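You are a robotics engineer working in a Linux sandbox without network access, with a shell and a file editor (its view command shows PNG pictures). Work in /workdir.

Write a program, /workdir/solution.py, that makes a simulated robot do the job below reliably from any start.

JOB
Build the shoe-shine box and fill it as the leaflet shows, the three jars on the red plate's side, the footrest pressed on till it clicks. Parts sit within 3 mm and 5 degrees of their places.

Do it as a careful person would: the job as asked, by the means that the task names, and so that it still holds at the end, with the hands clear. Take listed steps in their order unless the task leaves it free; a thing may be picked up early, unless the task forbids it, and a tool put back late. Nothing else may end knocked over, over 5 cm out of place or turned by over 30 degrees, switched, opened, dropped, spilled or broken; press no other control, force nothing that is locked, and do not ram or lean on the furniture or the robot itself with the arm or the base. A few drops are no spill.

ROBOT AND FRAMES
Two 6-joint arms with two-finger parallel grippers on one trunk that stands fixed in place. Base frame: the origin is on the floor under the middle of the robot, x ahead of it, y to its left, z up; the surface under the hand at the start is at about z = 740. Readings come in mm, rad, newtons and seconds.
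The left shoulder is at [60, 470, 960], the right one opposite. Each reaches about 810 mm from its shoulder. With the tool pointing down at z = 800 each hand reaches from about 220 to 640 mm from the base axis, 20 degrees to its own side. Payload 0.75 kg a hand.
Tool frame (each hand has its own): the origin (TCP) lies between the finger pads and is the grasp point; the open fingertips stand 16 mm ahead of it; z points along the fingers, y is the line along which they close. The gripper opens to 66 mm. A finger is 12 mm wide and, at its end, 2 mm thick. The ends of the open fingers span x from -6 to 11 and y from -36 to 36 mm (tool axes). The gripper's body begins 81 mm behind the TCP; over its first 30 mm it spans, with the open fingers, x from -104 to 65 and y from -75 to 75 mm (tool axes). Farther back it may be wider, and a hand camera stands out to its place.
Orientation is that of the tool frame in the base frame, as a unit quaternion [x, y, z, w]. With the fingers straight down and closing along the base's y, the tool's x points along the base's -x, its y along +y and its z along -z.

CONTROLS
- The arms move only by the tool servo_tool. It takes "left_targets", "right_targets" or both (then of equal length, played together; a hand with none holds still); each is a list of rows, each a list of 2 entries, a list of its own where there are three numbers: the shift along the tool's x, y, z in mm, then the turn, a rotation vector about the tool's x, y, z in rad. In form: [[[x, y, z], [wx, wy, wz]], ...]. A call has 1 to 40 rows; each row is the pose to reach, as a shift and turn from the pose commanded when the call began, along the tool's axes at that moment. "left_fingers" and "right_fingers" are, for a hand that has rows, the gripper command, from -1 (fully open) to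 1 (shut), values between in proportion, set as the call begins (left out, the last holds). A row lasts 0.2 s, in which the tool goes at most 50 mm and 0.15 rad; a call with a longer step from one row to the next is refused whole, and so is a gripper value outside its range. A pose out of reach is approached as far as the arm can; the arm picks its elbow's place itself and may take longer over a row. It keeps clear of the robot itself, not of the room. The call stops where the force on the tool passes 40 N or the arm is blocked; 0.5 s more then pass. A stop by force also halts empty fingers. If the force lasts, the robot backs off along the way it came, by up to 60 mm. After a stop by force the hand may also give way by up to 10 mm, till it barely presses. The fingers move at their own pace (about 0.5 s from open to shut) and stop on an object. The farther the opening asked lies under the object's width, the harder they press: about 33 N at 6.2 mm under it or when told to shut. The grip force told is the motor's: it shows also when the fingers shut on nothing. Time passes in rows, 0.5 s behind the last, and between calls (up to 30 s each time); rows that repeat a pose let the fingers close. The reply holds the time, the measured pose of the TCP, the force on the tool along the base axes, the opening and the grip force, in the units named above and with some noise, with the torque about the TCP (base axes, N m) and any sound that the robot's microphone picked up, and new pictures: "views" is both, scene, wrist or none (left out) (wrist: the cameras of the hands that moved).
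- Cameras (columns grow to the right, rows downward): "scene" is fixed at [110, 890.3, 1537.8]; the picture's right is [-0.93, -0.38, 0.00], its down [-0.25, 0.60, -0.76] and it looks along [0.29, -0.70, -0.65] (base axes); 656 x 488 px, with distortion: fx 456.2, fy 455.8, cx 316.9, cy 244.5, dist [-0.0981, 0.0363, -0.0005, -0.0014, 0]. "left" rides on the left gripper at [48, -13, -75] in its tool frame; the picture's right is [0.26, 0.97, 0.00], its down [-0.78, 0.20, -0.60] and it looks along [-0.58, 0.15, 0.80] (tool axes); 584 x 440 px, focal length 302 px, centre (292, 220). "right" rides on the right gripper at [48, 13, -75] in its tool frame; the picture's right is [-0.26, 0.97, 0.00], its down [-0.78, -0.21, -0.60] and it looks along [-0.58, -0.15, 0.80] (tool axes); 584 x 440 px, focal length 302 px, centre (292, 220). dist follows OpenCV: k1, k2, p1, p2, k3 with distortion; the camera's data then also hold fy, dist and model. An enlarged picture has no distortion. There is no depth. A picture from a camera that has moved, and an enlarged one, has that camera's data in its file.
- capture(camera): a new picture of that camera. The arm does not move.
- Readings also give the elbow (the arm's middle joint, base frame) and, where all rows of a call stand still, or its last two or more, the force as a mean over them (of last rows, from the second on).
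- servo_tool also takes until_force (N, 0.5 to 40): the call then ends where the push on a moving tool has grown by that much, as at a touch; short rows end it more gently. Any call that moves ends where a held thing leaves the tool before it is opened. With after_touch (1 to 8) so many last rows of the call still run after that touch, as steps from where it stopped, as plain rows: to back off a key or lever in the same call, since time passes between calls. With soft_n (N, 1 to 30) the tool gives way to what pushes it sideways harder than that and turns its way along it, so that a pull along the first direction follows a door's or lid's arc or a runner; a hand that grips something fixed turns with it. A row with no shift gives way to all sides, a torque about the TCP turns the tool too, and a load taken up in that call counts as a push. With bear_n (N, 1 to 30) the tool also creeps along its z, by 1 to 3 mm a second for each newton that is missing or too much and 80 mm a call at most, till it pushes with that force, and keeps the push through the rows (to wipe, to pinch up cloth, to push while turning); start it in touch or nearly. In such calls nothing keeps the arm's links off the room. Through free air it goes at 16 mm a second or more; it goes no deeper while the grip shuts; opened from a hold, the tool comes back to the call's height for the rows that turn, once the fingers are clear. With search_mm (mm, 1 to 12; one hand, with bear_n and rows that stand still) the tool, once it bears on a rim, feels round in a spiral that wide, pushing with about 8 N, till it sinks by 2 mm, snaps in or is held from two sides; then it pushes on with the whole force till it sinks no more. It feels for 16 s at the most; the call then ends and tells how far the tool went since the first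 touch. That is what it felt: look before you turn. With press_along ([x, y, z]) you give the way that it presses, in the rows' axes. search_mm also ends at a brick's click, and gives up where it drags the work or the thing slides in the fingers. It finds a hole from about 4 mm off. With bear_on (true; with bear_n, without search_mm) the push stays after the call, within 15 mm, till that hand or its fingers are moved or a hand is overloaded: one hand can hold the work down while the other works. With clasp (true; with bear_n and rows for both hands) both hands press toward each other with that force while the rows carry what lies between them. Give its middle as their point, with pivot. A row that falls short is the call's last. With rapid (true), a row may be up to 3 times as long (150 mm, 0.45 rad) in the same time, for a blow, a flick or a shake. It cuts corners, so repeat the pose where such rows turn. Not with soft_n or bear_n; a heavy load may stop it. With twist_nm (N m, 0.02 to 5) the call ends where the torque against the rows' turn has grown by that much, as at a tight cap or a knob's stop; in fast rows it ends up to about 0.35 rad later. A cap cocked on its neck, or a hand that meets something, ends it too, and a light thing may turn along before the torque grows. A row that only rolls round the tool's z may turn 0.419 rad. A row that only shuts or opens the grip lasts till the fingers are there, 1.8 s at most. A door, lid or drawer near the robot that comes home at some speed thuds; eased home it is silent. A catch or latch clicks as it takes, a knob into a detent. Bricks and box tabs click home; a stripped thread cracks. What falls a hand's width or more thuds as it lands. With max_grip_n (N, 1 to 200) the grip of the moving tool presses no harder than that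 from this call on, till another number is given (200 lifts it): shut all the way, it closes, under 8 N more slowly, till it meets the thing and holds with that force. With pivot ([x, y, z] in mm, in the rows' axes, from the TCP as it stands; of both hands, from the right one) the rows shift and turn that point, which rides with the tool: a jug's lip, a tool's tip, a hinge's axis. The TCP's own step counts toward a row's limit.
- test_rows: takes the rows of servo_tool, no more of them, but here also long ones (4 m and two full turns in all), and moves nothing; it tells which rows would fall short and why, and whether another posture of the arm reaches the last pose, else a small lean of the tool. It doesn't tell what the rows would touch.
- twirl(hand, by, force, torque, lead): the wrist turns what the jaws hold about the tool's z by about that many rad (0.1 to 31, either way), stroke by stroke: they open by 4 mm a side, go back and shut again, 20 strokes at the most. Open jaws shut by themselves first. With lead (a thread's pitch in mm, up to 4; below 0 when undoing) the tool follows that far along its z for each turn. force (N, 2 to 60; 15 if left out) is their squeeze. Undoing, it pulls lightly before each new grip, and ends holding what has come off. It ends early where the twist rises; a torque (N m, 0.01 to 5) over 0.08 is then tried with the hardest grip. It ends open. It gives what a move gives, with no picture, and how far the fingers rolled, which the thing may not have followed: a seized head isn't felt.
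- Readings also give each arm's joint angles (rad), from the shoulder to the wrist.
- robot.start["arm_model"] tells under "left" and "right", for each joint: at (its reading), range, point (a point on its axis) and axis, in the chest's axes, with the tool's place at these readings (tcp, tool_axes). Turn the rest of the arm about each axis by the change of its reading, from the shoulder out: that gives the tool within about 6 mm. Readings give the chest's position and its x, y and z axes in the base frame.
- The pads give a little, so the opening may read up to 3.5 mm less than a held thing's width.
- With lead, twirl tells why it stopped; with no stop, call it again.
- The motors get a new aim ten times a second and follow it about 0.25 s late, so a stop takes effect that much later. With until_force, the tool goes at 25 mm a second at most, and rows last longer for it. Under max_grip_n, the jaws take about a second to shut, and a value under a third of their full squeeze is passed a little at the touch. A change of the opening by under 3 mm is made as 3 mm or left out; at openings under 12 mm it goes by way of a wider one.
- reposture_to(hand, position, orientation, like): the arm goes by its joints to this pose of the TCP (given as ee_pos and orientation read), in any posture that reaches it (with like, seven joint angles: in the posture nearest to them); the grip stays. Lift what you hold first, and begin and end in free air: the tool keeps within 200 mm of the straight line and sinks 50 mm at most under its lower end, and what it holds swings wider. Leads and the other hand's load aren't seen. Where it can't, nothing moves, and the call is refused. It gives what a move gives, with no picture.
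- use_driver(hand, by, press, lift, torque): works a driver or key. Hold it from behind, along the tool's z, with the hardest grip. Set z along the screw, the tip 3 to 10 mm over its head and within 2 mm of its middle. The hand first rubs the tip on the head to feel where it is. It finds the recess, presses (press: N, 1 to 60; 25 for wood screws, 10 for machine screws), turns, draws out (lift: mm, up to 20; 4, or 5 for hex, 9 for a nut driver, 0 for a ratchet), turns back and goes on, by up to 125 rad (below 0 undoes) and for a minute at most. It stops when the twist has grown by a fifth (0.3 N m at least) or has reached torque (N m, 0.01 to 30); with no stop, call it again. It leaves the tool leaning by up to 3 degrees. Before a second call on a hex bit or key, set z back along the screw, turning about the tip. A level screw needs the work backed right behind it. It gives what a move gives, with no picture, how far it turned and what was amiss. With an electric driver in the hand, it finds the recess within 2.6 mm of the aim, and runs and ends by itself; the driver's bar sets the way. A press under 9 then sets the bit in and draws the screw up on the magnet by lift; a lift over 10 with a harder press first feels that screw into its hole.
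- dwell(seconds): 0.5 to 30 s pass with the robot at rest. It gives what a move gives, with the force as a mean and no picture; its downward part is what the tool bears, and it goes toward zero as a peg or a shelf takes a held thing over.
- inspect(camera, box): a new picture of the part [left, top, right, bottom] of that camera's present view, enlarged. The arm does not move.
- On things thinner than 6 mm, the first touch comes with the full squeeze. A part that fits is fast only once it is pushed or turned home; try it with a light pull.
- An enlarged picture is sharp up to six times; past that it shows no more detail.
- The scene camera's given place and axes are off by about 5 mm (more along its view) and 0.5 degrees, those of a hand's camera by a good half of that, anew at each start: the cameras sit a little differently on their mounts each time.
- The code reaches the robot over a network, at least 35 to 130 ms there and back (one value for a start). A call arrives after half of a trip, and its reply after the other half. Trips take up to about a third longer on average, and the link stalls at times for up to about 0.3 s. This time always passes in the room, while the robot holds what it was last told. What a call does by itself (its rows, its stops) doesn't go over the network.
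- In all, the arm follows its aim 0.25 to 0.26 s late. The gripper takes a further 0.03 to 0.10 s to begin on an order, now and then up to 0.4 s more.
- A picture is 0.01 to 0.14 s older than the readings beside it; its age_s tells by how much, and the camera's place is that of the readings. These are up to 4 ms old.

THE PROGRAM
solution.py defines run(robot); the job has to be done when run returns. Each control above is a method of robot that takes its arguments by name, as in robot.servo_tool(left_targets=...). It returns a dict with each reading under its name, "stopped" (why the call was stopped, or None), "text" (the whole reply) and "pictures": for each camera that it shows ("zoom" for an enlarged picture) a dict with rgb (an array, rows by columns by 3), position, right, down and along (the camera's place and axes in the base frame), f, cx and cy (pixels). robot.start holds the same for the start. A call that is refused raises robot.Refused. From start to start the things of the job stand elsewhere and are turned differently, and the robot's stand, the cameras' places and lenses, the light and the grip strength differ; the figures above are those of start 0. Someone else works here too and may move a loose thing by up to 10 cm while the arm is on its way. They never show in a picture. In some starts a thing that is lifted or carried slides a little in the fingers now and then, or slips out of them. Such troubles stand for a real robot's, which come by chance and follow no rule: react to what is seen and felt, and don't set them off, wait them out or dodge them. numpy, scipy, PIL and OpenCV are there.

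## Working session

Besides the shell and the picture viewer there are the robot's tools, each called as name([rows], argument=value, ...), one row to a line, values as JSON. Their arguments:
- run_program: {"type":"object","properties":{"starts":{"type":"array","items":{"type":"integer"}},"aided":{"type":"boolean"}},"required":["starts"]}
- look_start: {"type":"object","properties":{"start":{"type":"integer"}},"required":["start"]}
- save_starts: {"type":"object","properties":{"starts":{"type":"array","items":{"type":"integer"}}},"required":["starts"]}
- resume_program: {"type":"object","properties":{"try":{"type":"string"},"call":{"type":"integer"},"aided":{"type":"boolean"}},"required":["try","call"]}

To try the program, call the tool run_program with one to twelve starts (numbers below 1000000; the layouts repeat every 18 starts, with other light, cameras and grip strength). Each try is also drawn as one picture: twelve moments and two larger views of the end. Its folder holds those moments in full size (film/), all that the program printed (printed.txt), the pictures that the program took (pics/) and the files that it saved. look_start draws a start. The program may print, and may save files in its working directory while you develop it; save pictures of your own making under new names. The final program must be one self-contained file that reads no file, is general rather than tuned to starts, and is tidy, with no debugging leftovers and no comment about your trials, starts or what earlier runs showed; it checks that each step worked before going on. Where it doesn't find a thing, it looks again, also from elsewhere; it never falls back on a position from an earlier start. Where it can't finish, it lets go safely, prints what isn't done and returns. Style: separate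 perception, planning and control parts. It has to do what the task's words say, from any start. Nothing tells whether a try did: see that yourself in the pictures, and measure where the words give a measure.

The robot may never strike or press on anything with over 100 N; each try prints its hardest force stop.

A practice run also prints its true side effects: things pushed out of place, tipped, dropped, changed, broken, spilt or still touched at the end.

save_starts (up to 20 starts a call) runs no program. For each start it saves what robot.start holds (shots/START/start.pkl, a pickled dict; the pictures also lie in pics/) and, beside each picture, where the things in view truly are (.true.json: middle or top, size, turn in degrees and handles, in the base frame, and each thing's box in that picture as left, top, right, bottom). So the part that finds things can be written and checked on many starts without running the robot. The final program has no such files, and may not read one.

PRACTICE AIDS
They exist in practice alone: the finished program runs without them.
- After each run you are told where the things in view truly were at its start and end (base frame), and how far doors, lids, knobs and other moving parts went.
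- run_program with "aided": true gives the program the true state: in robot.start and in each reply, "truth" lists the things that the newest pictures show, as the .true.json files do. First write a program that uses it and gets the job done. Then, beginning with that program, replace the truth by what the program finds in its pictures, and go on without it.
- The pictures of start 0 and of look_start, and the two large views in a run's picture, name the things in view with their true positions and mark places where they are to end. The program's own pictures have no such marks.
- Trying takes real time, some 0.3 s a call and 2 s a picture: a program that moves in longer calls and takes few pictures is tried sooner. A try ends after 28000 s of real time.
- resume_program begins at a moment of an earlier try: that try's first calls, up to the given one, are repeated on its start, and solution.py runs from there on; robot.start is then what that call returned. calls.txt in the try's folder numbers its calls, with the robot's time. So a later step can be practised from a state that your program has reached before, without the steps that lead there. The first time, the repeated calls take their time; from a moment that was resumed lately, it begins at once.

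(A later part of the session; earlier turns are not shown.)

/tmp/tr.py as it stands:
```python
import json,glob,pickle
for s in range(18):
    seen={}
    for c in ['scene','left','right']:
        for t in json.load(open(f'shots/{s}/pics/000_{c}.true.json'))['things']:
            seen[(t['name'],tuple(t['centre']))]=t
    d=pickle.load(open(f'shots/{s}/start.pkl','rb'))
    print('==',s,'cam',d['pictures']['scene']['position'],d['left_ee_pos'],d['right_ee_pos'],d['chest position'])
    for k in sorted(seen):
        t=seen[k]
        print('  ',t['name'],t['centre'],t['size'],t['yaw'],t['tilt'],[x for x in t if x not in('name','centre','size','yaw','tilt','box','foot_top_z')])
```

View /workdir/dev/v/scenes0.png

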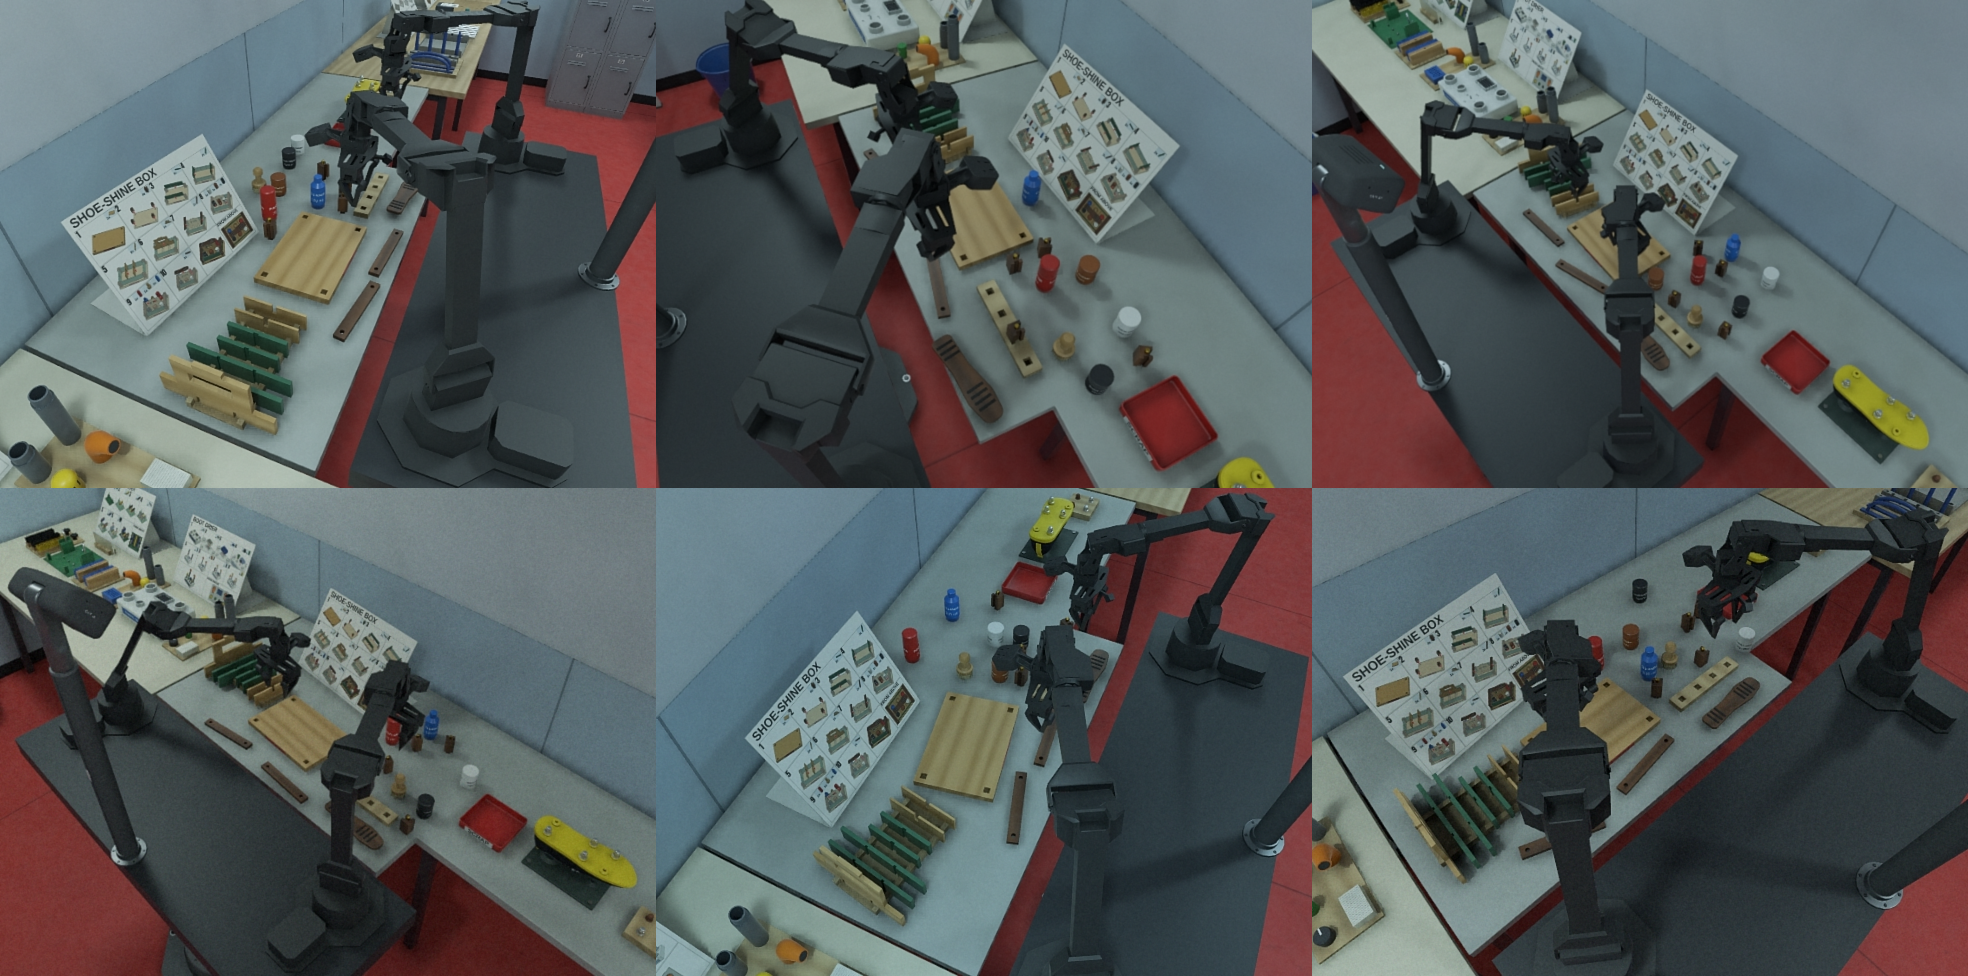

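View /workdir/dev/v/scenes1.png

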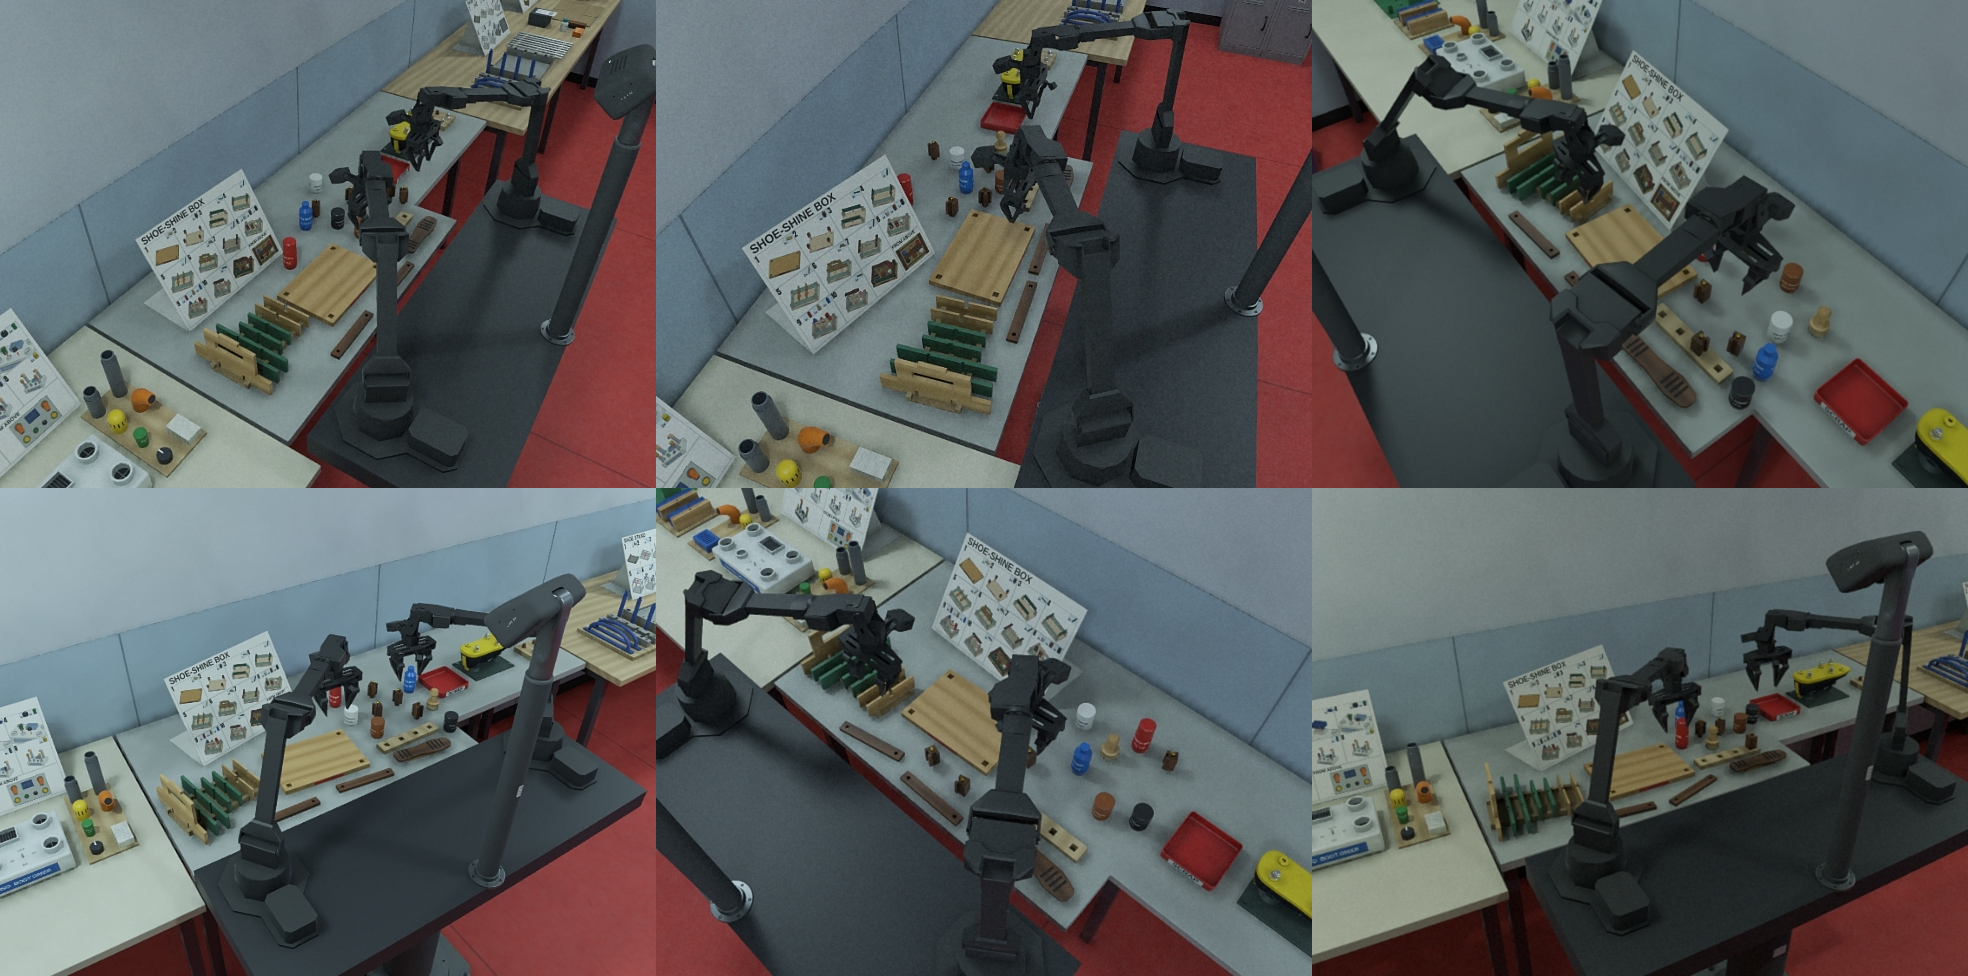

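View /workdir/dev/v/scenes2.png

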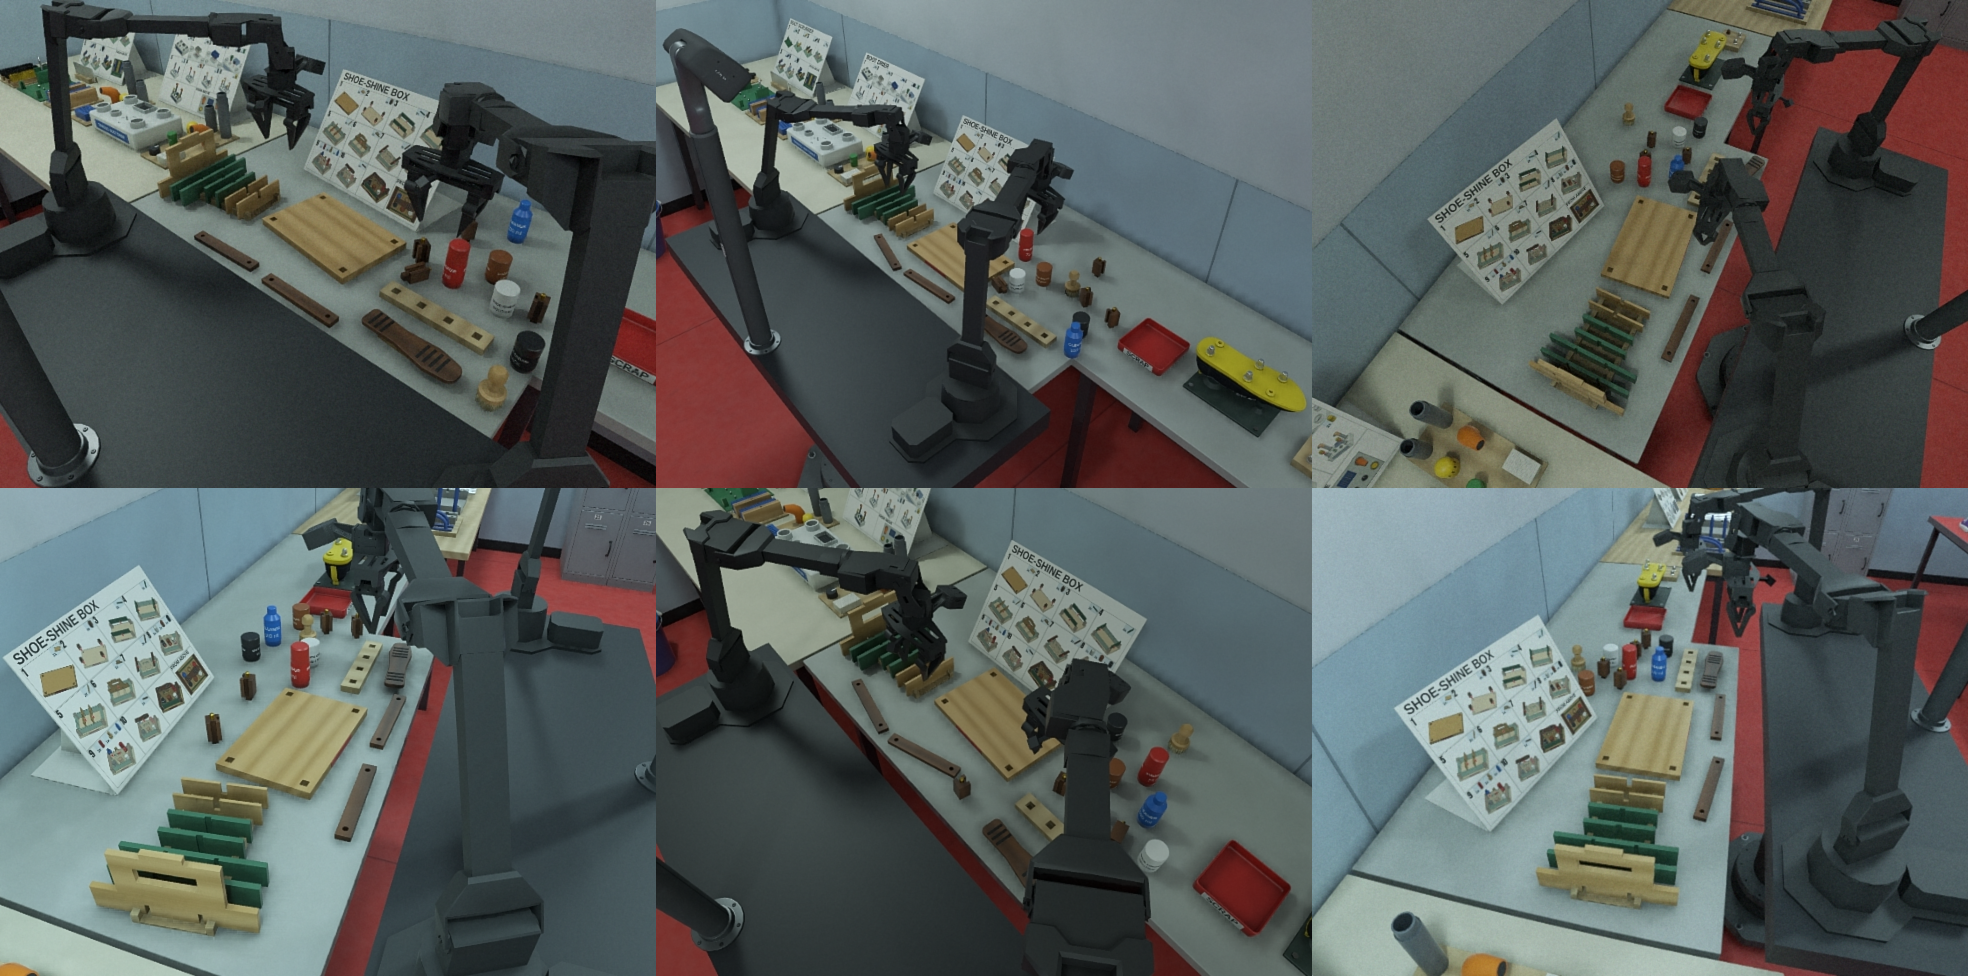

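```bash
cd /workdir; python3 /tmp/tr.py | sed -n '150,400p' | grep -v "green\|divider" | cut -c1-90; cat > solution.py <<'E'
import numpy as np
from PIL import Image
def run(robot):
    def sv(r,n):
        for c,p in r['pictures'].items():
            Image.fromarray(p['rgb']).save(f'{n}_{c}.png'); print(n,c,p['rgb'].shape,{k:v for k,v in p.items() if k!='rgb'})
        print(r['text'])
    sv(robot.inspect(camera='scene',box=[0,70,230,310]),'a')
    for i,b in enumerate([[10,130,120,240],[60,190,170,300],[80,80,190,190],[120,150,230,260]]):
        sv(robot.inspect(camera='scene',box=b),f'b{i}')
E
```

```text
   white cream jar [569.0, -431.0, 771.0] [47.0, 47.0, 62.0] 163.0 0 []
== 9 cam [-793.9  835.7 2006.3] [343.7, 84.0, 1026.9] [371.3, -193.5, 1031.3] [0.3, -0.1, 
   black cream jar [365.0, -396.0, 771.0] [47.0, 47.0, 62.0] 106.0 0 []
   box floor [457.0, 85.0, 750.0] [290.0, 197.0, 20.0] -95.0 0 []
   brown cream jar [470.0, -165.0, 771.0] [47.0, 47.0, 62.0] 155.0 0 []
   brown rail [301.0, 0.0, 746.0] [28.0, 190.0, 12.0] -7.0 0 []
   brown rail [305.0, 263.0, 746.0] [28.0, 190.0, 12.0] -2.0 0 []
   corner post [473.0, -339.0, 775.0] [28.0, 28.0, 70.0] 177.0 0 []
   corner post [549.0, -221.0, 775.0] [28.0, 28.0, 70.0] -11.0 0 []
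   corner post [574.0, -329.0, 775.0] [28.0, 28.0, 70.0] -15.0 0 []
   corner post [660.0, -281.0, 775.0] [28.0, 28.0, 70.0] 124.0 0 []
   handle board [436.0, 542.0, 813.0] [247.0, 10.0, 135.0] 11.0 0 []
== 10 cam [-170.6 -645.5 2027.7] [283.8, 58.5, 1042.9] [367.6, -276.3, 1073.4] [0.2, 0.0, 
   black cream jar [553.0, -505.0, 771.0] [47.0, 47.0, 62.0] 50.0 0 []
   box floor [501.0, -3.0, 750.0] [290.0, 197.0, 20.0] -88.0 0 []
   brown cream jar [517.0, -422.0, 771.0] [47.0, 47.0, 62.0] 73.0 0 []
   brown rail [274.0, -95.0, 746.0] [28.0, 190.0, 12.0] -1.0 0 []
   brown rail [289.0, 135.0, 746.0] [28.0, 190.0, 12.0] -169.0 0 []
   corner post [337.0, -139.0, 775.0] [28.0, 28.0, 70.0] 103.0 0 []
   corner post [350.0, -27.0, 775.0] [28.0, 28.0, 70.0] 160.0 0 []
   corner post [505.0, -206.0, 775.0] [28.0, 28.0, 70.0] 84.0 0 []
   corner post [732.0, -473.0, 775.0] [28.0, 28.0, 70.0] 27.0 0 []
   handle board [439.0, 429.0, 813.0] [247.0, 10.0, 135.0] -6.0 0 []
== 11 cam [-896.3  851.8 1799.9] [338.6, 104.0, 986.5] [360.2, -212.8, 1032.1] [-0.2, 0.0,
   black cream jar [607.0, -377.0, 771.0] [47.0, 47.0, 62.0] 67.0 0 []
   box floor [498.0, 134.0, 750.0] [290.0, 197.0, 20.0] -90.0 0 []
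   brown cream jar [570.0, -299.0, 771.0] [47.0, 47.0, 62.0] -17.0 0 []
   brown rail [332.0, 267.0, 746.0] [28.0, 190.0, 12.0] -6.0 0 []
   brown rail [336.0, 34.0, 746.0] [28.0, 190.0, 12.0] -162.0 0 []
   corner post [440.0, -250.0, 780.0] [28.0, 28.0, 70.0] -91.0 0 []
   corner post [580.0, -222.0, 775.0] [28.0, 28.0, 70.0] -59.0 0 []
   corner post [599.0, -155.0, 775.0] [28.0, 28.0, 70.0] 115.0 0 []
   corner post [761.0, -191.0, 775.0] [28.0, 28.0, 70.0] -99.0 0 []
   handle board [491.0, 596.0, 813.0] [247.0, 10.0, 135.0] -9.0 0 []
== 12 cam [-221.6 -450.1 1400.2] [372.9, 189.9, 1018.2] [378.3, -177.9, 980.9] [0.0, 0.0, 
   black cream jar [413.0, -357.0, 771.0] [47.0, 47.0, 62.0] 54.0 0 []
   box floor [484.0, 142.0, 750.0] [290.0, 197.0, 20.0] 81.0 0 []
   brown cream jar [597.0, -217.0, 771.0] [47.0, 47.0, 62.0] 178.0 0 []
   brown rail [272.0, 48.0, 746.0] [28.0, 190.0, 12.0] -1.0 0 []
   brown rail [278.0, 281.0, 746.0] [28.0, 190.0, 12.0] 2.0 0 []
   corner post [488.0, -88.0, 754.0] [28.0, 28.0, 70.0] 64.0 90 []
   corner post [531.0, -331.0, 775.0] [28.0, 28.0, 70.0] 99.0 0 []
   corner post [534.0, -68.0, 775.0] [28.0, 28.0, 70.0] 144.0 0 []
   corner post [682.0, -104.0, 775.0] [28.0, 28.0, 70.0] -47.0 0 []
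   handle board [434.0, 600.0, 813.0] [247.0, 10.0, 135.0] 5.0 0 []
== 13 cam [ -513.  -1113.1  1909.8] [278.3, 81.7, 1054.9] [404.6, -298.0, 1072.9] [0.3, 0.
   black cream jar [484.0, -434.0, 771.0] [47.0, 47.0, 62.0] 85.0 0 []
   box floor [455.0, 30.0, 750.0] [290.0, 197.0, 20.0] -90.0 0 []
   brown cream jar [568.0, -222.0, 771.0] [47.0, 47.0, 62.0] -73.0 0 []
   brown rail [297.0, -15.0, 746.0] [28.0, 190.0, 12.0] 6.0 0 []
   brown rail [300.0, 201.0, 746.0] [28.0, 190.0, 12.0] -16.0 0 []
   corner post [451.0, -154.0, 754.0] [28.0, 28.0, 70.0] 126.0 90 []
   corner post [571.0, -474.0, 775.0] [28.0, 28.0, 70.0] 66.0 0 []
   corner post [582.0, -372.0, 775.0] [28.0, 28.0, 70.0] -122.0 0 []
   corner post [716.0, -309.0, 775.0] [28.0, 28.0, 70.0] -90.0 0 []
   handle board [449.0, 487.0, 813.0] [247.0, 10.0, 135.0] -1.0 0 []
== 14 cam [ 282.7  593.5 1739.4] [351.8, 38.6, 955.7] [348.4, -232.0, 1075.5] [-0.1, 0.2, 
   black cream jar [545.0, -479.0, 771.0] [47.0, 47.0, 62.0] 157.0 0 []
   box floor [500.0, 12.0, 750.0] [290.0, 197.0, 20.0] -84.0 0 []
   brown cream jar [705.0, -171.0, 771.0] [47.0, 47.0, 62.0] -173.0 0 []
   brown rail [329.0, -69.0, 746.0] [28.0, 190.0, 12.0] -1.0 0 []
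   brown rail [329.0, 205.0, 746.0] [28.0, 190.0, 12.0] 0.0 0 []
   corner post [383.0, -182.0, 775.0] [28.0, 28.0, 70.0] 144.0 0 []
   corner post [535.0, -331.0, 775.0] [28.0, 28.0, 70.0] -66.0 0 []
   corner post [650.0, -260.0, 775.0] [28.0, 28.0, 70.0] 157.0 0 []
   corner post [668.0, -348.0, 775.0] [28.0, 28.0, 70.0] -74.0 0 []
   handle board [488.0, 461.0, 813.0] [247.0, 10.0, 135.0] 0.0 0 []
== 15 cam [ 124.2  813.6 1435.2] [288.5, 32.5, 1062.9] [388.8, -387.6, 1069.8] [0.1, 0.0, 
   black cream jar [672.0, -301.0, 771.0] [47.0, 47.0, 62.0] 100.0 0 []
   box floor [446.0, -17.0, 750.0] [290.0, 197.0, 20.0] -96.0 0 []
   brown cream jar [613.0, -503.0, 771.0] [47.0, 47.0, 62.0] -57.0 0 []
   brown rail [284.0, 113.0, 746.0] [28.0, 190.0, 12.0] 1.0 0 []
   brown rail [285.0, -142.0, 746.0] [28.0, 190.0, 12.0] -2.0 0 []
   corner post [453.0, -494.0, 775.0] [28.0, 28.0, 70.0] 23.0 0 []
   corner post [537.0, -489.0, 775.0] [28.0, 28.0, 70.0] 30.0 0 []
   corner post [601.0, -129.0, 775.0] [28.0, 28.0, 70.0] 7.0 0 []
   corner post [601.0, 36.0, 775.0] [28.0, 28.0, 70.0] 121.0 0 []
   handle board [463.0, 431.0, 813.0] [247.0, 10.0, 135.0] 9.0 0 []
== 16 cam [ -17.  -438.1 1641.5] [328.1, 133.1, 1006.0] [361.7, -210.4, 1023.2] [0.1, -0.0
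   black cream jar [690.0, -137.0, 771.0] [47.0, 47.0, 62.0] 23.0 0 []
   box floor [509.0, 70.0, 750.0] [290.0, 197.0, 20.0] -93.0 0 []
   brown cream jar [582.0, -216.0, 771.0] [47.0, 47.0, 62.0] 89.0 0 []
   brown rail [292.0, 322.0, 746.0] [28.0, 190.0, 12.0] -12.0 0 []
   brown rail [304.0, 110.0, 746.0] [28.0, 190.0, 12.0] 18.0 0 []
   corner post [306.0, -29.0, 775.0] [28.0, 28.0, 70.0] -10.0 0 []
   corner post [477.0, -163.0, 775.0] [28.0, 28.0, 70.0] -164.0 0 []
   corner post [487.0, -316.0, 754.0] [28.0, 28.0, 70.0] -74.0 90 []
   corner post [501.0, -235.0, 775.0] [28.0, 28.0, 70.0] 58.0 0 []
   handle board [459.0, 524.0, 813.0] [247.0, 10.0, 135.0] 0.0 0 []
== 17 cam [ 319.   890.9 1442.4] [279.5, 78.3, 1067.1] [408.3, -309.3, 996.3] [0.1, -0.3, 
   black cream jar [475.0, -326.0, 771.0] [47.0, 47.0, 62.0] -27.0 0 []
   box floor [455.0, 80.0, 750.0] [290.0, 197.0, 20.0] -90.0 0 []
   brown cream jar [662.0, -69.0, 771.0] [47.0, 47.0, 62.0] 178.0 0 []
   brown rail [287.0, -29.0, 746.0] [28.0, 190.0, 12.0] 0.0 0 []
   brown rail [289.0, 232.0, 746.0] [28.0, 190.0, 12.0] -8.0 0 []
   corner post [546.0, -356.0, 775.0] [28.0, 28.0, 70.0] -65.0 0 []
   corner post [565.0, -280.0, 775.0] [28.0, 28.0, 70.0] 42.0 0 []
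   corner post [574.0, -108.0, 775.0] [28.0, 28.0, 70.0] -107.0 0 []
   corner post [635.0, -155.0, 775.0] [28.0, 28.0, 70.0] -103.0 0 []
   handle board [446.0, 527.0, 813.0] [247.0, 10.0, 135.0] 3.0 0 []
```

run_program(starts=[15], aided=true)

```text
start 15: the program ran to its end; ended at 1 s after 5 calls; force stops 0; side effects: none; picture: runs/003_start15/film.png
truly, at the start (base frame, mm): box floor middle [446.0, -17.0, 750.0], turned -96.0 degrees; long green panel middle [469.0, 391.0, 769.0], turned 9.0 degrees; short green panel middle [482.0, 312.0, 769.0], turned 9.0 degrees; slotted divider middle [494.0, 233.0, 769.0], turned 9.0 degrees; brown rail middle [284.0, 113.0, 746.0], turned 1.0 degrees; long green panel middle [476.0, 352.0, 769.0], turned 9.0 degrees; short green panel middle [488.0, 272.0, 769.0], turned 9.0 degrees; slotted divider middle [500.0, 193.0, 769.0], turned 9.0 degrees; brown rail middle [285.0, -142.0, 746.0], turned -2.0 degrees; handle board middle [463.0, 431.0, 813.0], turned 9.0 degrees; corner post middle [537.0, -489.0, 775.0], turned 30.0 degrees; corner post middle [601.0, 36.0, 775.0], turned 121.0 degrees; corner post middle [601.0, -129.0, 775.0], turned 7.0 degrees; corner post middle [453.0, -494.0, 775.0], turned 23.0 degrees; black cream jar middle [672.0, -301.0, 771.0], turned 100.0 degrees; brown cream jar middle [613.0, -503.0, 771.0], turned -57.0 degrees
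truly, at the end (base frame, mm): box floor middle [446.0, -17.0, 750.0], turned -96.0 degrees; long green panel middle [469.0, 391.0, 769.0], turned 9.0 degrees; short green panel middle [482.0, 312.0, 769.0], turned 9.0 degrees; slotted divider middle [494.0, 233.0, 769.0], turned 9.0 degrees; brown rail middle [284.0, 113.0, 746.0], turned 1.0 degrees; long green panel middle [476.0, 352.0, 769.0], turned 9.0 degrees; short green panel middle [488.0, 272.0, 769.0], turned 9.0 degrees; slotted divider middle [500.0, 193.0, 769.0], turned 9.0 degrees; brown rail middle [285.0, -142.0, 746.0], turned -2.0 degrees; handle board middle [463.0, 431.0, 813.0], turned 9.0 degrees; corner post middle [537.0, -489.0, 775.0], turned 30.0 degrees; corner post middle [601.0, 36.0, 775.0], turned 121.0 degrees; corner post middle [601.0, -129.0, 775.0], turned 7.0 degrees; corner post middle [453.0, -494.0, 775.0], turned 23.0 degrees; black cream jar middle [672.0, -301.0, 771.0], turned 100.0 degrees; brown cream jar middle [613.0, -503.0, 771.0], turned -57.0 degrees
a zoom (489, 656, 3) {'position': array([ 124.2,  813.6, 1435.2]), 'right': array([-0.9468, -0.3219,  0.    ]), 'down': array([-0.1954,  0.5747, -0.7947]), 'along': array([ 0.2558, -0.7524, -0.607 ]), 'f': 1109.2, 'cx': 707.4, 'cy': 355.7, 'age_s': 0.031}
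1.97 times; it has an f, cx and cy of its own
b0 zoom (489, 656, 3) {'position': array([ 124.2,  813.6, 1435.2]), 'right': array([-0.9468, -0.3219,  0.    ]), 'down': array([-0.1954,  0.5747, -0.7947]), 'along': array([ 0.2558, -0.7524, -0.607 ]), 'f': 2427.6, 'cx': 1436.8, 'cy': 508.1, 'age_s': 0.041}
4.31 times; it has an f, cx and cy of its own
b1 zoom (489, 656, 3) {'position': array([ 124.2,  813.6, 1435.2]), 'right': array([-0.9468, -0.3219,  0.    ]), 'down': array([-0.1954,  0.5747, -0.7947]), 'along': array([ 0.2558, -0.7524, -0.607 ]), 'f': 2452.4, 'cx': 1219.0, 'cy': 241.8, 'age_s': 0.042}
4.35 times; it has an f, cx and cy of its own
b2 zoom (489, 656, 3) {'position': array([ 124.2,  813.6, 1435.2]), 'right': array([-0.9468, -0.3219,  0.    ]), 'down': array([-0.1954,  0.5747, -0.7947]), 'along': array([ 0.2558, -0.7524, -0.607 ]), 'f': 2423.8, 'cx': 1123.2, 'cy': 724.4, 'age_s': 0.032}
4.30 times; it has an f, cx and cy of its own
b3 zoom (489, 656, 3) {'position': array([ 124.2,  813.6, 1435.2]), 'right': array([-0.9468, -0.3219,  0.    ]), 'down': array([-0.1954,  0.5747, -0.7947]), 'along': array([ 0.2558, -0.7524, -0.607 ]), 'f': 2467.8, 'cx': 955.4, 'cy': 419.6, 'age_s': 0.029}
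4.38 times; it has an f, cx and cy of its own
```

```bash
cd /workdir; ls -R runs/003_start15; cat runs/003_start15/calls.txt; cd runs/003_start15; python3 -c "
from PIL import Image
W=Image.new('RGB',(656*2,489*2))
import glob
for i in range(4):
    W.paste(Image.open(glob.glob(f'**/b{i}_zoom.png',recursive=True)[0]),(656*(i%2),489*(i//2)))
W.save('/workdir/dev/v/a.png')"
```

```text
runs/003_start15:
a_zoom.png
b0_zoom.png
b1_zoom.png
b2_zoom.png
b3_zoom.png
calls.txt
film
film.png
pics
printed.txt
solution.py

runs/003_start15/film:
00_0s.png
01_0s.png
02_0s.png
03_0s.png
04_0s.png
05_0s.png
06_1s.png
07_1s.png
08_1s.png
09_1s.png
10_1s.png
11_1s.png

runs/003_start15/pics:
000_left.json
000_left.png
000_right.json
000_right.png
000_scene.json
000_scene.png
001_zoom.json
001_zoom.png
002_zoom.json
002_zoom.png
003_zoom.json
003_zoom.png
004_zoom.json
004_zoom.png
005_zoom.json
005_zoom.png
1 0.0 s inspect
2 0.2 s inspect
3 0.5 s inspect
4 0.6 s inspect
5 0.9 s inspect
```

View /workdir/dev/v/a.png

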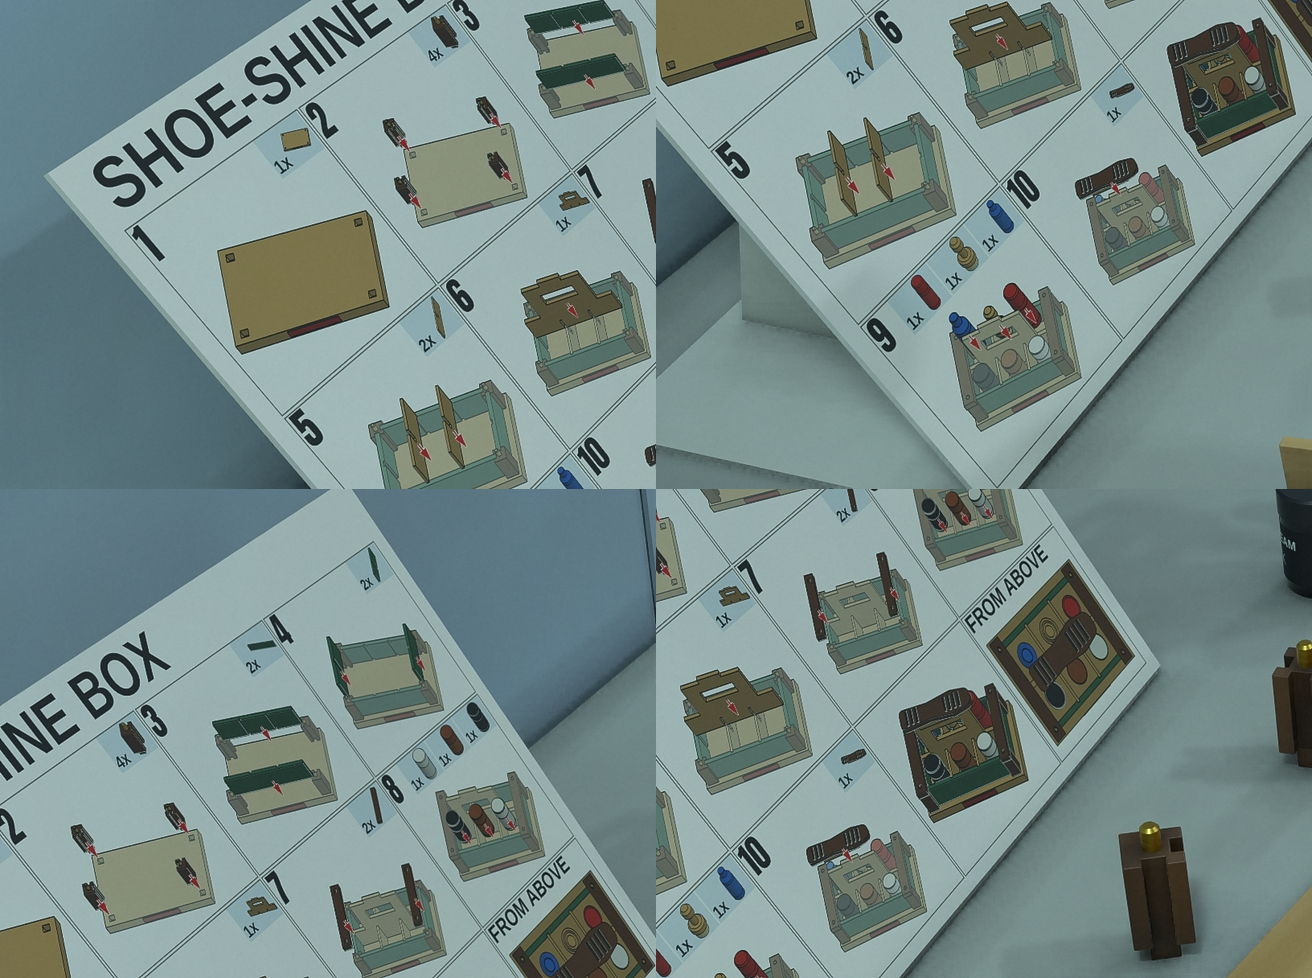

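View /workdir/runs/003_start15/film.png

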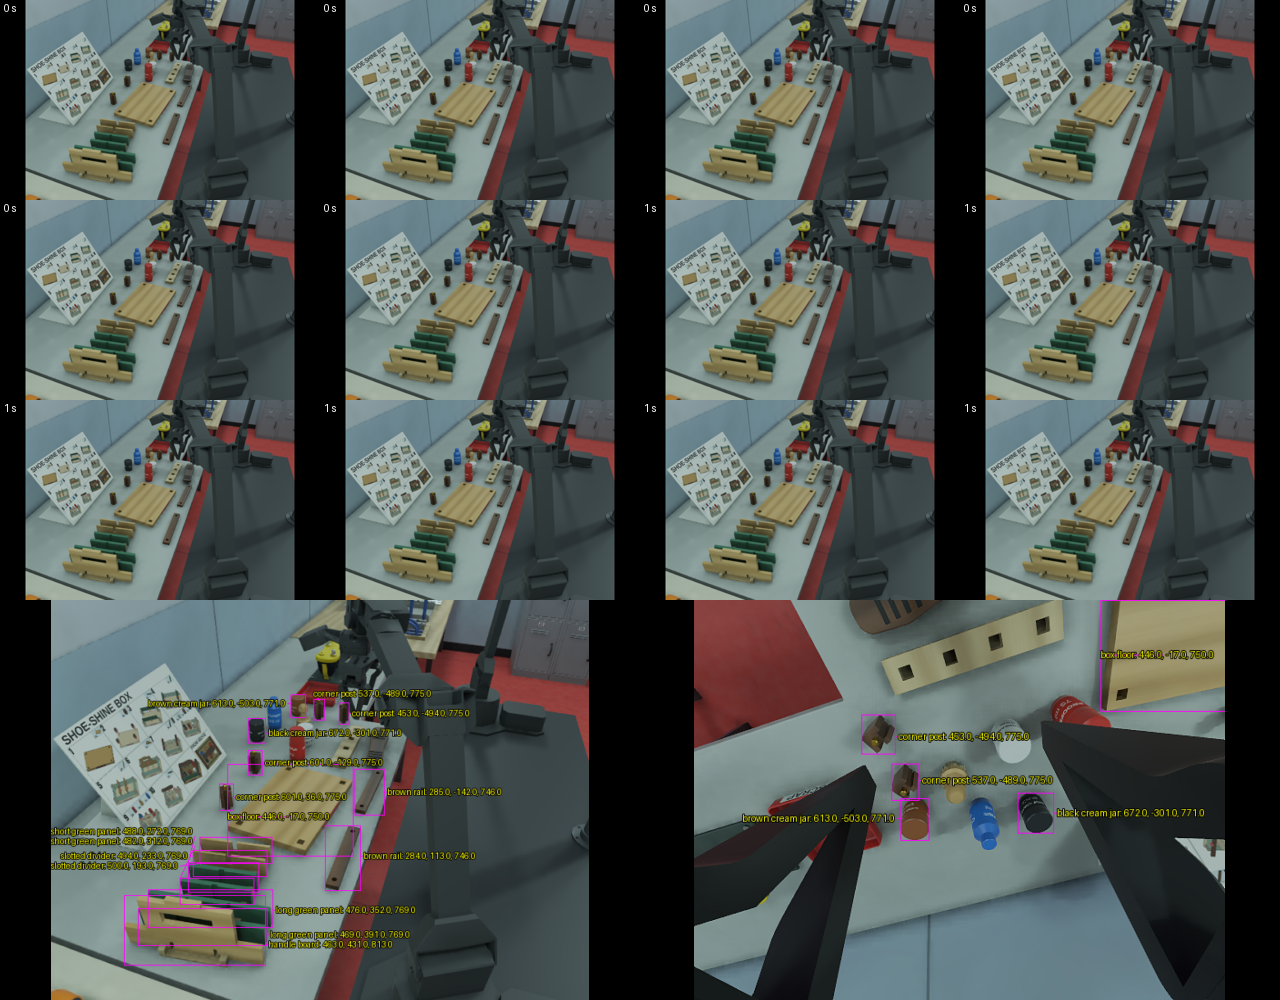

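```bash
cd /workdir; mkdir -p dev; cat > dev/xbase.py <<'E'
import json, time, pickle, os
import numpy as np, cv2
from scipy.spatial.transform import Rotation as Rot

def rv(v): return Rot.from_rotvec(np.asarray(v,float)).as_matrix()
def lg(R): return Rot.from_matrix(R).as_rotvec()
def pose(R=np.eye(3),p=(0,0,0)):
    T=np.eye(4); T[:3,:3]=R; T[:3,3]=p; return T
def inv(T): return pose(T[:3,:3].T,-T[:3,:3].T@T[:3,3])
DOWN=np.diag([-1.,1,-1])
def tool(p,yaw=0,tilt=0,roll=0):
    "yaw: direction the camera looks; tilt: fingers lean outward"
    return pose(rv([0,0,np.radians(yaw)])@rv([0,-np.radians(tilt),0])@DOWN@rv([0,0,np.radians(roll)]),p)

class Log:
    def __init__(s,robot):
        s.r=robot; s.n=0; s.f=open('log.jsonl','w'); s.last=robot.start; s.rec('start',{},robot.start)
    def rec(s,name,kw,r):
        d={k:v for k,v in r.items() if k!='pictures'}
        d['pics']={c:{k:v for k,v in p.items() if k!='rgb'} for c,p in r.get('pictures',{}).items()}
        s.f.write(json.dumps(dict(n=s.n,call=name,kw=kw,r=d),default=lambda o:o.tolist())+'\n'); s.f.flush()
    def __call__(s,name,**kw):
        r=getattr(s.r,name)(**kw); s.n+=1; s.rec(name,kw,r)
        if 'left_ee_pos' in r: s.last=r
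        return r

class Arm:
    def __init__(s,log,side):
        s.L=log; s.side=side; s.cmd=s.read()
    def read(s):
        r=s.L.last
        return pose(Rot.from_quat(r[s.side+'_orientation']).as_matrix(),r[s.side+'_ee_pos'])
    def rows(s,T,step=40,turn=0.13,hold=0):
        D=inv(s.cmd)@T; w=lg(D[:3,:3]); d=D[:3,3]
        n=max(1,int(np.ceil(max(np.linalg.norm(d)/step,np.linalg.norm(w)/turn))))
        return [[(d*k/n).tolist(),(w*k/n).tolist()] for k in list(range(1,n+1))+[n]*hold]
    def go(s,T,step=40,turn=0.13,hold=0,fingers=None,**kw):
        a={s.side+'_targets':s.rows(T,step,turn,hold)}
        if fingers is not None: a[s.side+'_fingers']=fingers
        r=s.L('servo_tool',**a,**kw); s.cmd=T.copy()
        E=inv(T)@s.read()
        print(s.L.n,s.side,'t',r['t'],'stop',r['stopped'],'cmd',T[:3,3].round(1),'err',(s.read()[:3,3]-T[:3,3]).round(1),np.degrees(lg(E[:3,:3])).round(2),'F',r[s.side+'_ft_force'],'gap',r[s.side+'_finger_gap'])
        return r
    def cap(s): return s.L('capture',camera=s.side)
    def zoom(s,u,v,z):
        w,h=292/z,220/z
        u=min(max(u,w),584-w); v=min(max(v,h),440-h)
        return s.L('inspect',camera=s.side,box=[int(u-w),int(v-h),int(u+w),int(v+h)])
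CAMP={'left':np.array([48,-13,-75.]),'right':np.array([48,13,-75.])}
CAMA={'left':np.array([-.577,.154,.802]),'right':np.array([-.577,-.154,.802])}
def look(side,target,dist,yaw,tilt=0,roll=0):
    T=tool((0,0,0),yaw,tilt,roll); R=T[:3,:3]
    T[:3,3]=np.array(target)-R@(CAMP[side]+dist*CAMA[side]); return T
E
cat > dev/e1.py <<'E'
def run(robot):
    L=Log(robot); l=Arm(L,'left'); r=Arm(L,'right')
    r.go(tool((330,-380,1050),10),hold=1)
    for yaw,tilt,dist in [(0,-25,330),(-30,-25,330),(-60,-25,330),(-30,0,330),(-30,20,330),(-60,0,330),(-90,0,330),(-90,-25,330),(-30,-25,330),(0,-25,330)]:
        l.go(look('left',(455,80,760),dist,yaw,tilt),hold=1)
        x=l.cap()
    print(x['text'])
    # leaflet
    l.go(look('left',(720,200,860),260,0,25),hold=1); l.cap()
    for u in (170,292,414):
        for v in (130,220,310): l.zoom(u,v,3.5)
    # rack
    for tgt,yaw,tilt,dist in [((452,430,770),0,-30,380),((452,350,770),-60,-20,260),((452,450,780),-90,-15,330),((452,350,770),60,0,330),((452,530,800),70,0,300)]:
        l.go(look('left',tgt,dist,yaw,tilt),hold=1); l.cap(); l.zoom(292,220,2)
E
cat dev/xbase.py dev/e1.py > solution.py
```

```text
(no output)
```

run_program(starts=[0], aided=true)

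```text
start 0: the program ran to its end; ended at 37 s after 47 calls; force stops 0; side effects: none; picture: runs/004_start0/film.png
truly, at the start (base frame, mm): box floor middle [455.0, 80.0, 750.0], turned -90.0 degrees; long green panel middle [453.0, 513.0, 769.0], turned -1.0 degrees; short green panel middle [452.0, 433.0, 769.0], turned -1.0 degrees; slotted divider middle [451.0, 353.0, 769.0], turned -1.0 degrees; brown rail middle [289.0, 216.0, 746.0], turned 172.0 degrees; long green panel middle [453.0, 473.0, 769.0], turned -1.0 degrees; short green panel middle [452.0, 393.0, 769.0], turned -1.0 degrees; slotted divider middle [451.0, 313.0, 769.0], turned -1.0 degrees; brown rail middle [282.0, -2.0, 746.0], turned -5.0 degrees; handle board middle [453.0, 553.0, 813.0], turned -1.0 degrees; corner post middle [591.0, 57.0, 775.0], turned 10.0 degrees; corner post middle [570.0, -273.0, 775.0], turned 147.0 degrees; corner post middle [470.0, -202.0, 775.0], turned 153.0 degrees; corner post middle [450.0, -128.0, 775.0], turned -76.0 degrees; black cream jar middle [704.0, -304.0, 771.0], turned 19.0 degrees; brown cream jar middle [667.0, -149.0, 771.0], turned 7.0 degrees
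truly, at the end (base frame, mm): box floor middle [455.0, 80.0, 750.0], turned -90.0 degrees; long green panel middle [453.0, 513.0, 769.0], turned -1.0 degrees; short green panel middle [452.0, 433.0, 769.0], turned -1.0 degrees; slotted divider middle [451.0, 353.0, 769.0], turned -1.0 degrees; brown rail middle [289.0, 216.0, 746.0], turned 172.0 degrees; long green panel middle [453.0, 473.0, 769.0], turned -1.0 degrees; short green panel middle [452.0, 393.0, 769.0], turned -1.0 degrees; slotted divider middle [451.0, 313.0, 769.0], turned -1.0 degrees; brown rail middle [282.0, -2.0, 746.0], turned -5.0 degrees; handle board middle [453.0, 553.0, 813.0], turned -1.0 degrees; corner post middle [591.0, 57.0, 775.0], turned 10.0 degrees; corner post middle [570.0, -273.0, 775.0], turned 147.0 degrees; corner post middle [450.0, -128.0, 775.0], turned -76.0 degrees; black cream jar middle [704.0, -304.0, 771.0], turned 19.0 degrees; brown cream jar middle [667.0, -149.0, 771.0], turned 7.0 degrees; white cream jar middle [714.0, -396.0, 771.0], turned -178.0 degrees
1 right t 1.6 stop None cmd [ 330. -380. 1050.] err [-1.2  1.2 -0.7] [-0.15  0.45  0.13] F [6.5, 3.1, 3.6] gap 66.0
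2 left t 2.8 stop None cmd [406.1  42.2 992.1] err [-22.3  19.4   5.8] [ 0.2  -7.86  0.16] F [-8.5, 8.2, -2.9] gap 66.0
4 left t 4.6 stop None cmd [393.7  71.7 992.1] err [-18.5  20.2 -14.7] [-3.63 -4.6  -1.84] F [14.4, -15.4, 4.1] gap 66.0
6 left t 6.4 stop None cmd [397.8 103.5 992.1] err [-19.9  19.2 -12.3] [-5.28 -1.77 -2.8 ] F [12.3, -15.3, 3.3] gap 66.0
8 left t 8.5 stop None cmd [312.8 118.5 949.7] err [-13.2  23.1 -15.9] [-4.09 -5.08  0.08] F [4.8, -8.1, -1.2] gap 66.0
10 left t 9.9 stop None cmd [264.  146.6 889.5] err [ -5.2  24.5 -20.2] [-4.29 -5.72  1.33] F [3.8, -7.0, -2.7] gap 66.0
12 left t 11.7 stop None cmd [351.  184.4 949.7] err [-16.3  22.2  -1. ] [-6.52 -4.18  0.17] F [-6.0, 5.3, -1.7] gap 66.0
14 left t 13.5 stop None cmd [417.2 222.4 949.7] err [-18.5  21.9   7.8] [-7.3  -0.32  0.08] F [-6.3, 3.6, -1.2] gap 66.0
16 left t 15.2 stop None cmd [417.2 128.9 992.1] err [-23.2  21.1   5.3] [-6.5  -0.28 -2.94] F [-7.7, 11.4, -2.9] gap 66.0
18 left t 17.8 stop None cmd [393.7  71.7 992.1] err [-21.3  19.6   3.2] [-3.55 -6.48 -1.2 ] F [0.1, -0.6, 2.1] gap 66.0
20 left t 19.6 stop None cmd [406.1  42.2 992.1] err [-22.   19.9   4.9] [-0.1  -7.28  0.45] F [2.2, -1.7, 3.4] gap 66.0
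taken
22 left t 21.8 stop None cmd [571.1 173.  937.9] err [-17.8  19.2   6.1] [-0.82 -5.38  0.53] F [10.4, -7.2, 0.0] gap 66.0
33 left t 24.9 stop None cmd [ 418.6  384.5 1054.6] err [-25.6  20.6  -7.5] [ 0.36 -5.76 -0.02] F [5.3, -1.5, -1.8] gap 66.0
36 left t 27.6 stop None cmd [403.5 380.  930.4] err [-12.1  20.3  -3.6] [-4.48 -3.25 -2.27] F [9.1, -2.6, 0.2] gap 66.0
39 left t 29.4 stop None cmd [ 414.2  538.5 1000.1] err [-24.2  17.8  -6.4] [-5.21 -1.18 -1.42] F [1.5, -0.5, -3.7] gap 66.0
42 left t 34.5 stop None cmd [413.5 207.8 959.7] err [-20.2  23.5   5.9] [ 6.47 -3.41  0.14] F [-7.1, 5.4, -1.7] gap 66.0
45 left t 36.4 stop None cmd [440.4 401.1 965.6] err [-18.2  19.6   0.7] [ 5.73 -1.59  0.23] F [8.8, -1.7, 1.4] gap 66.0
```

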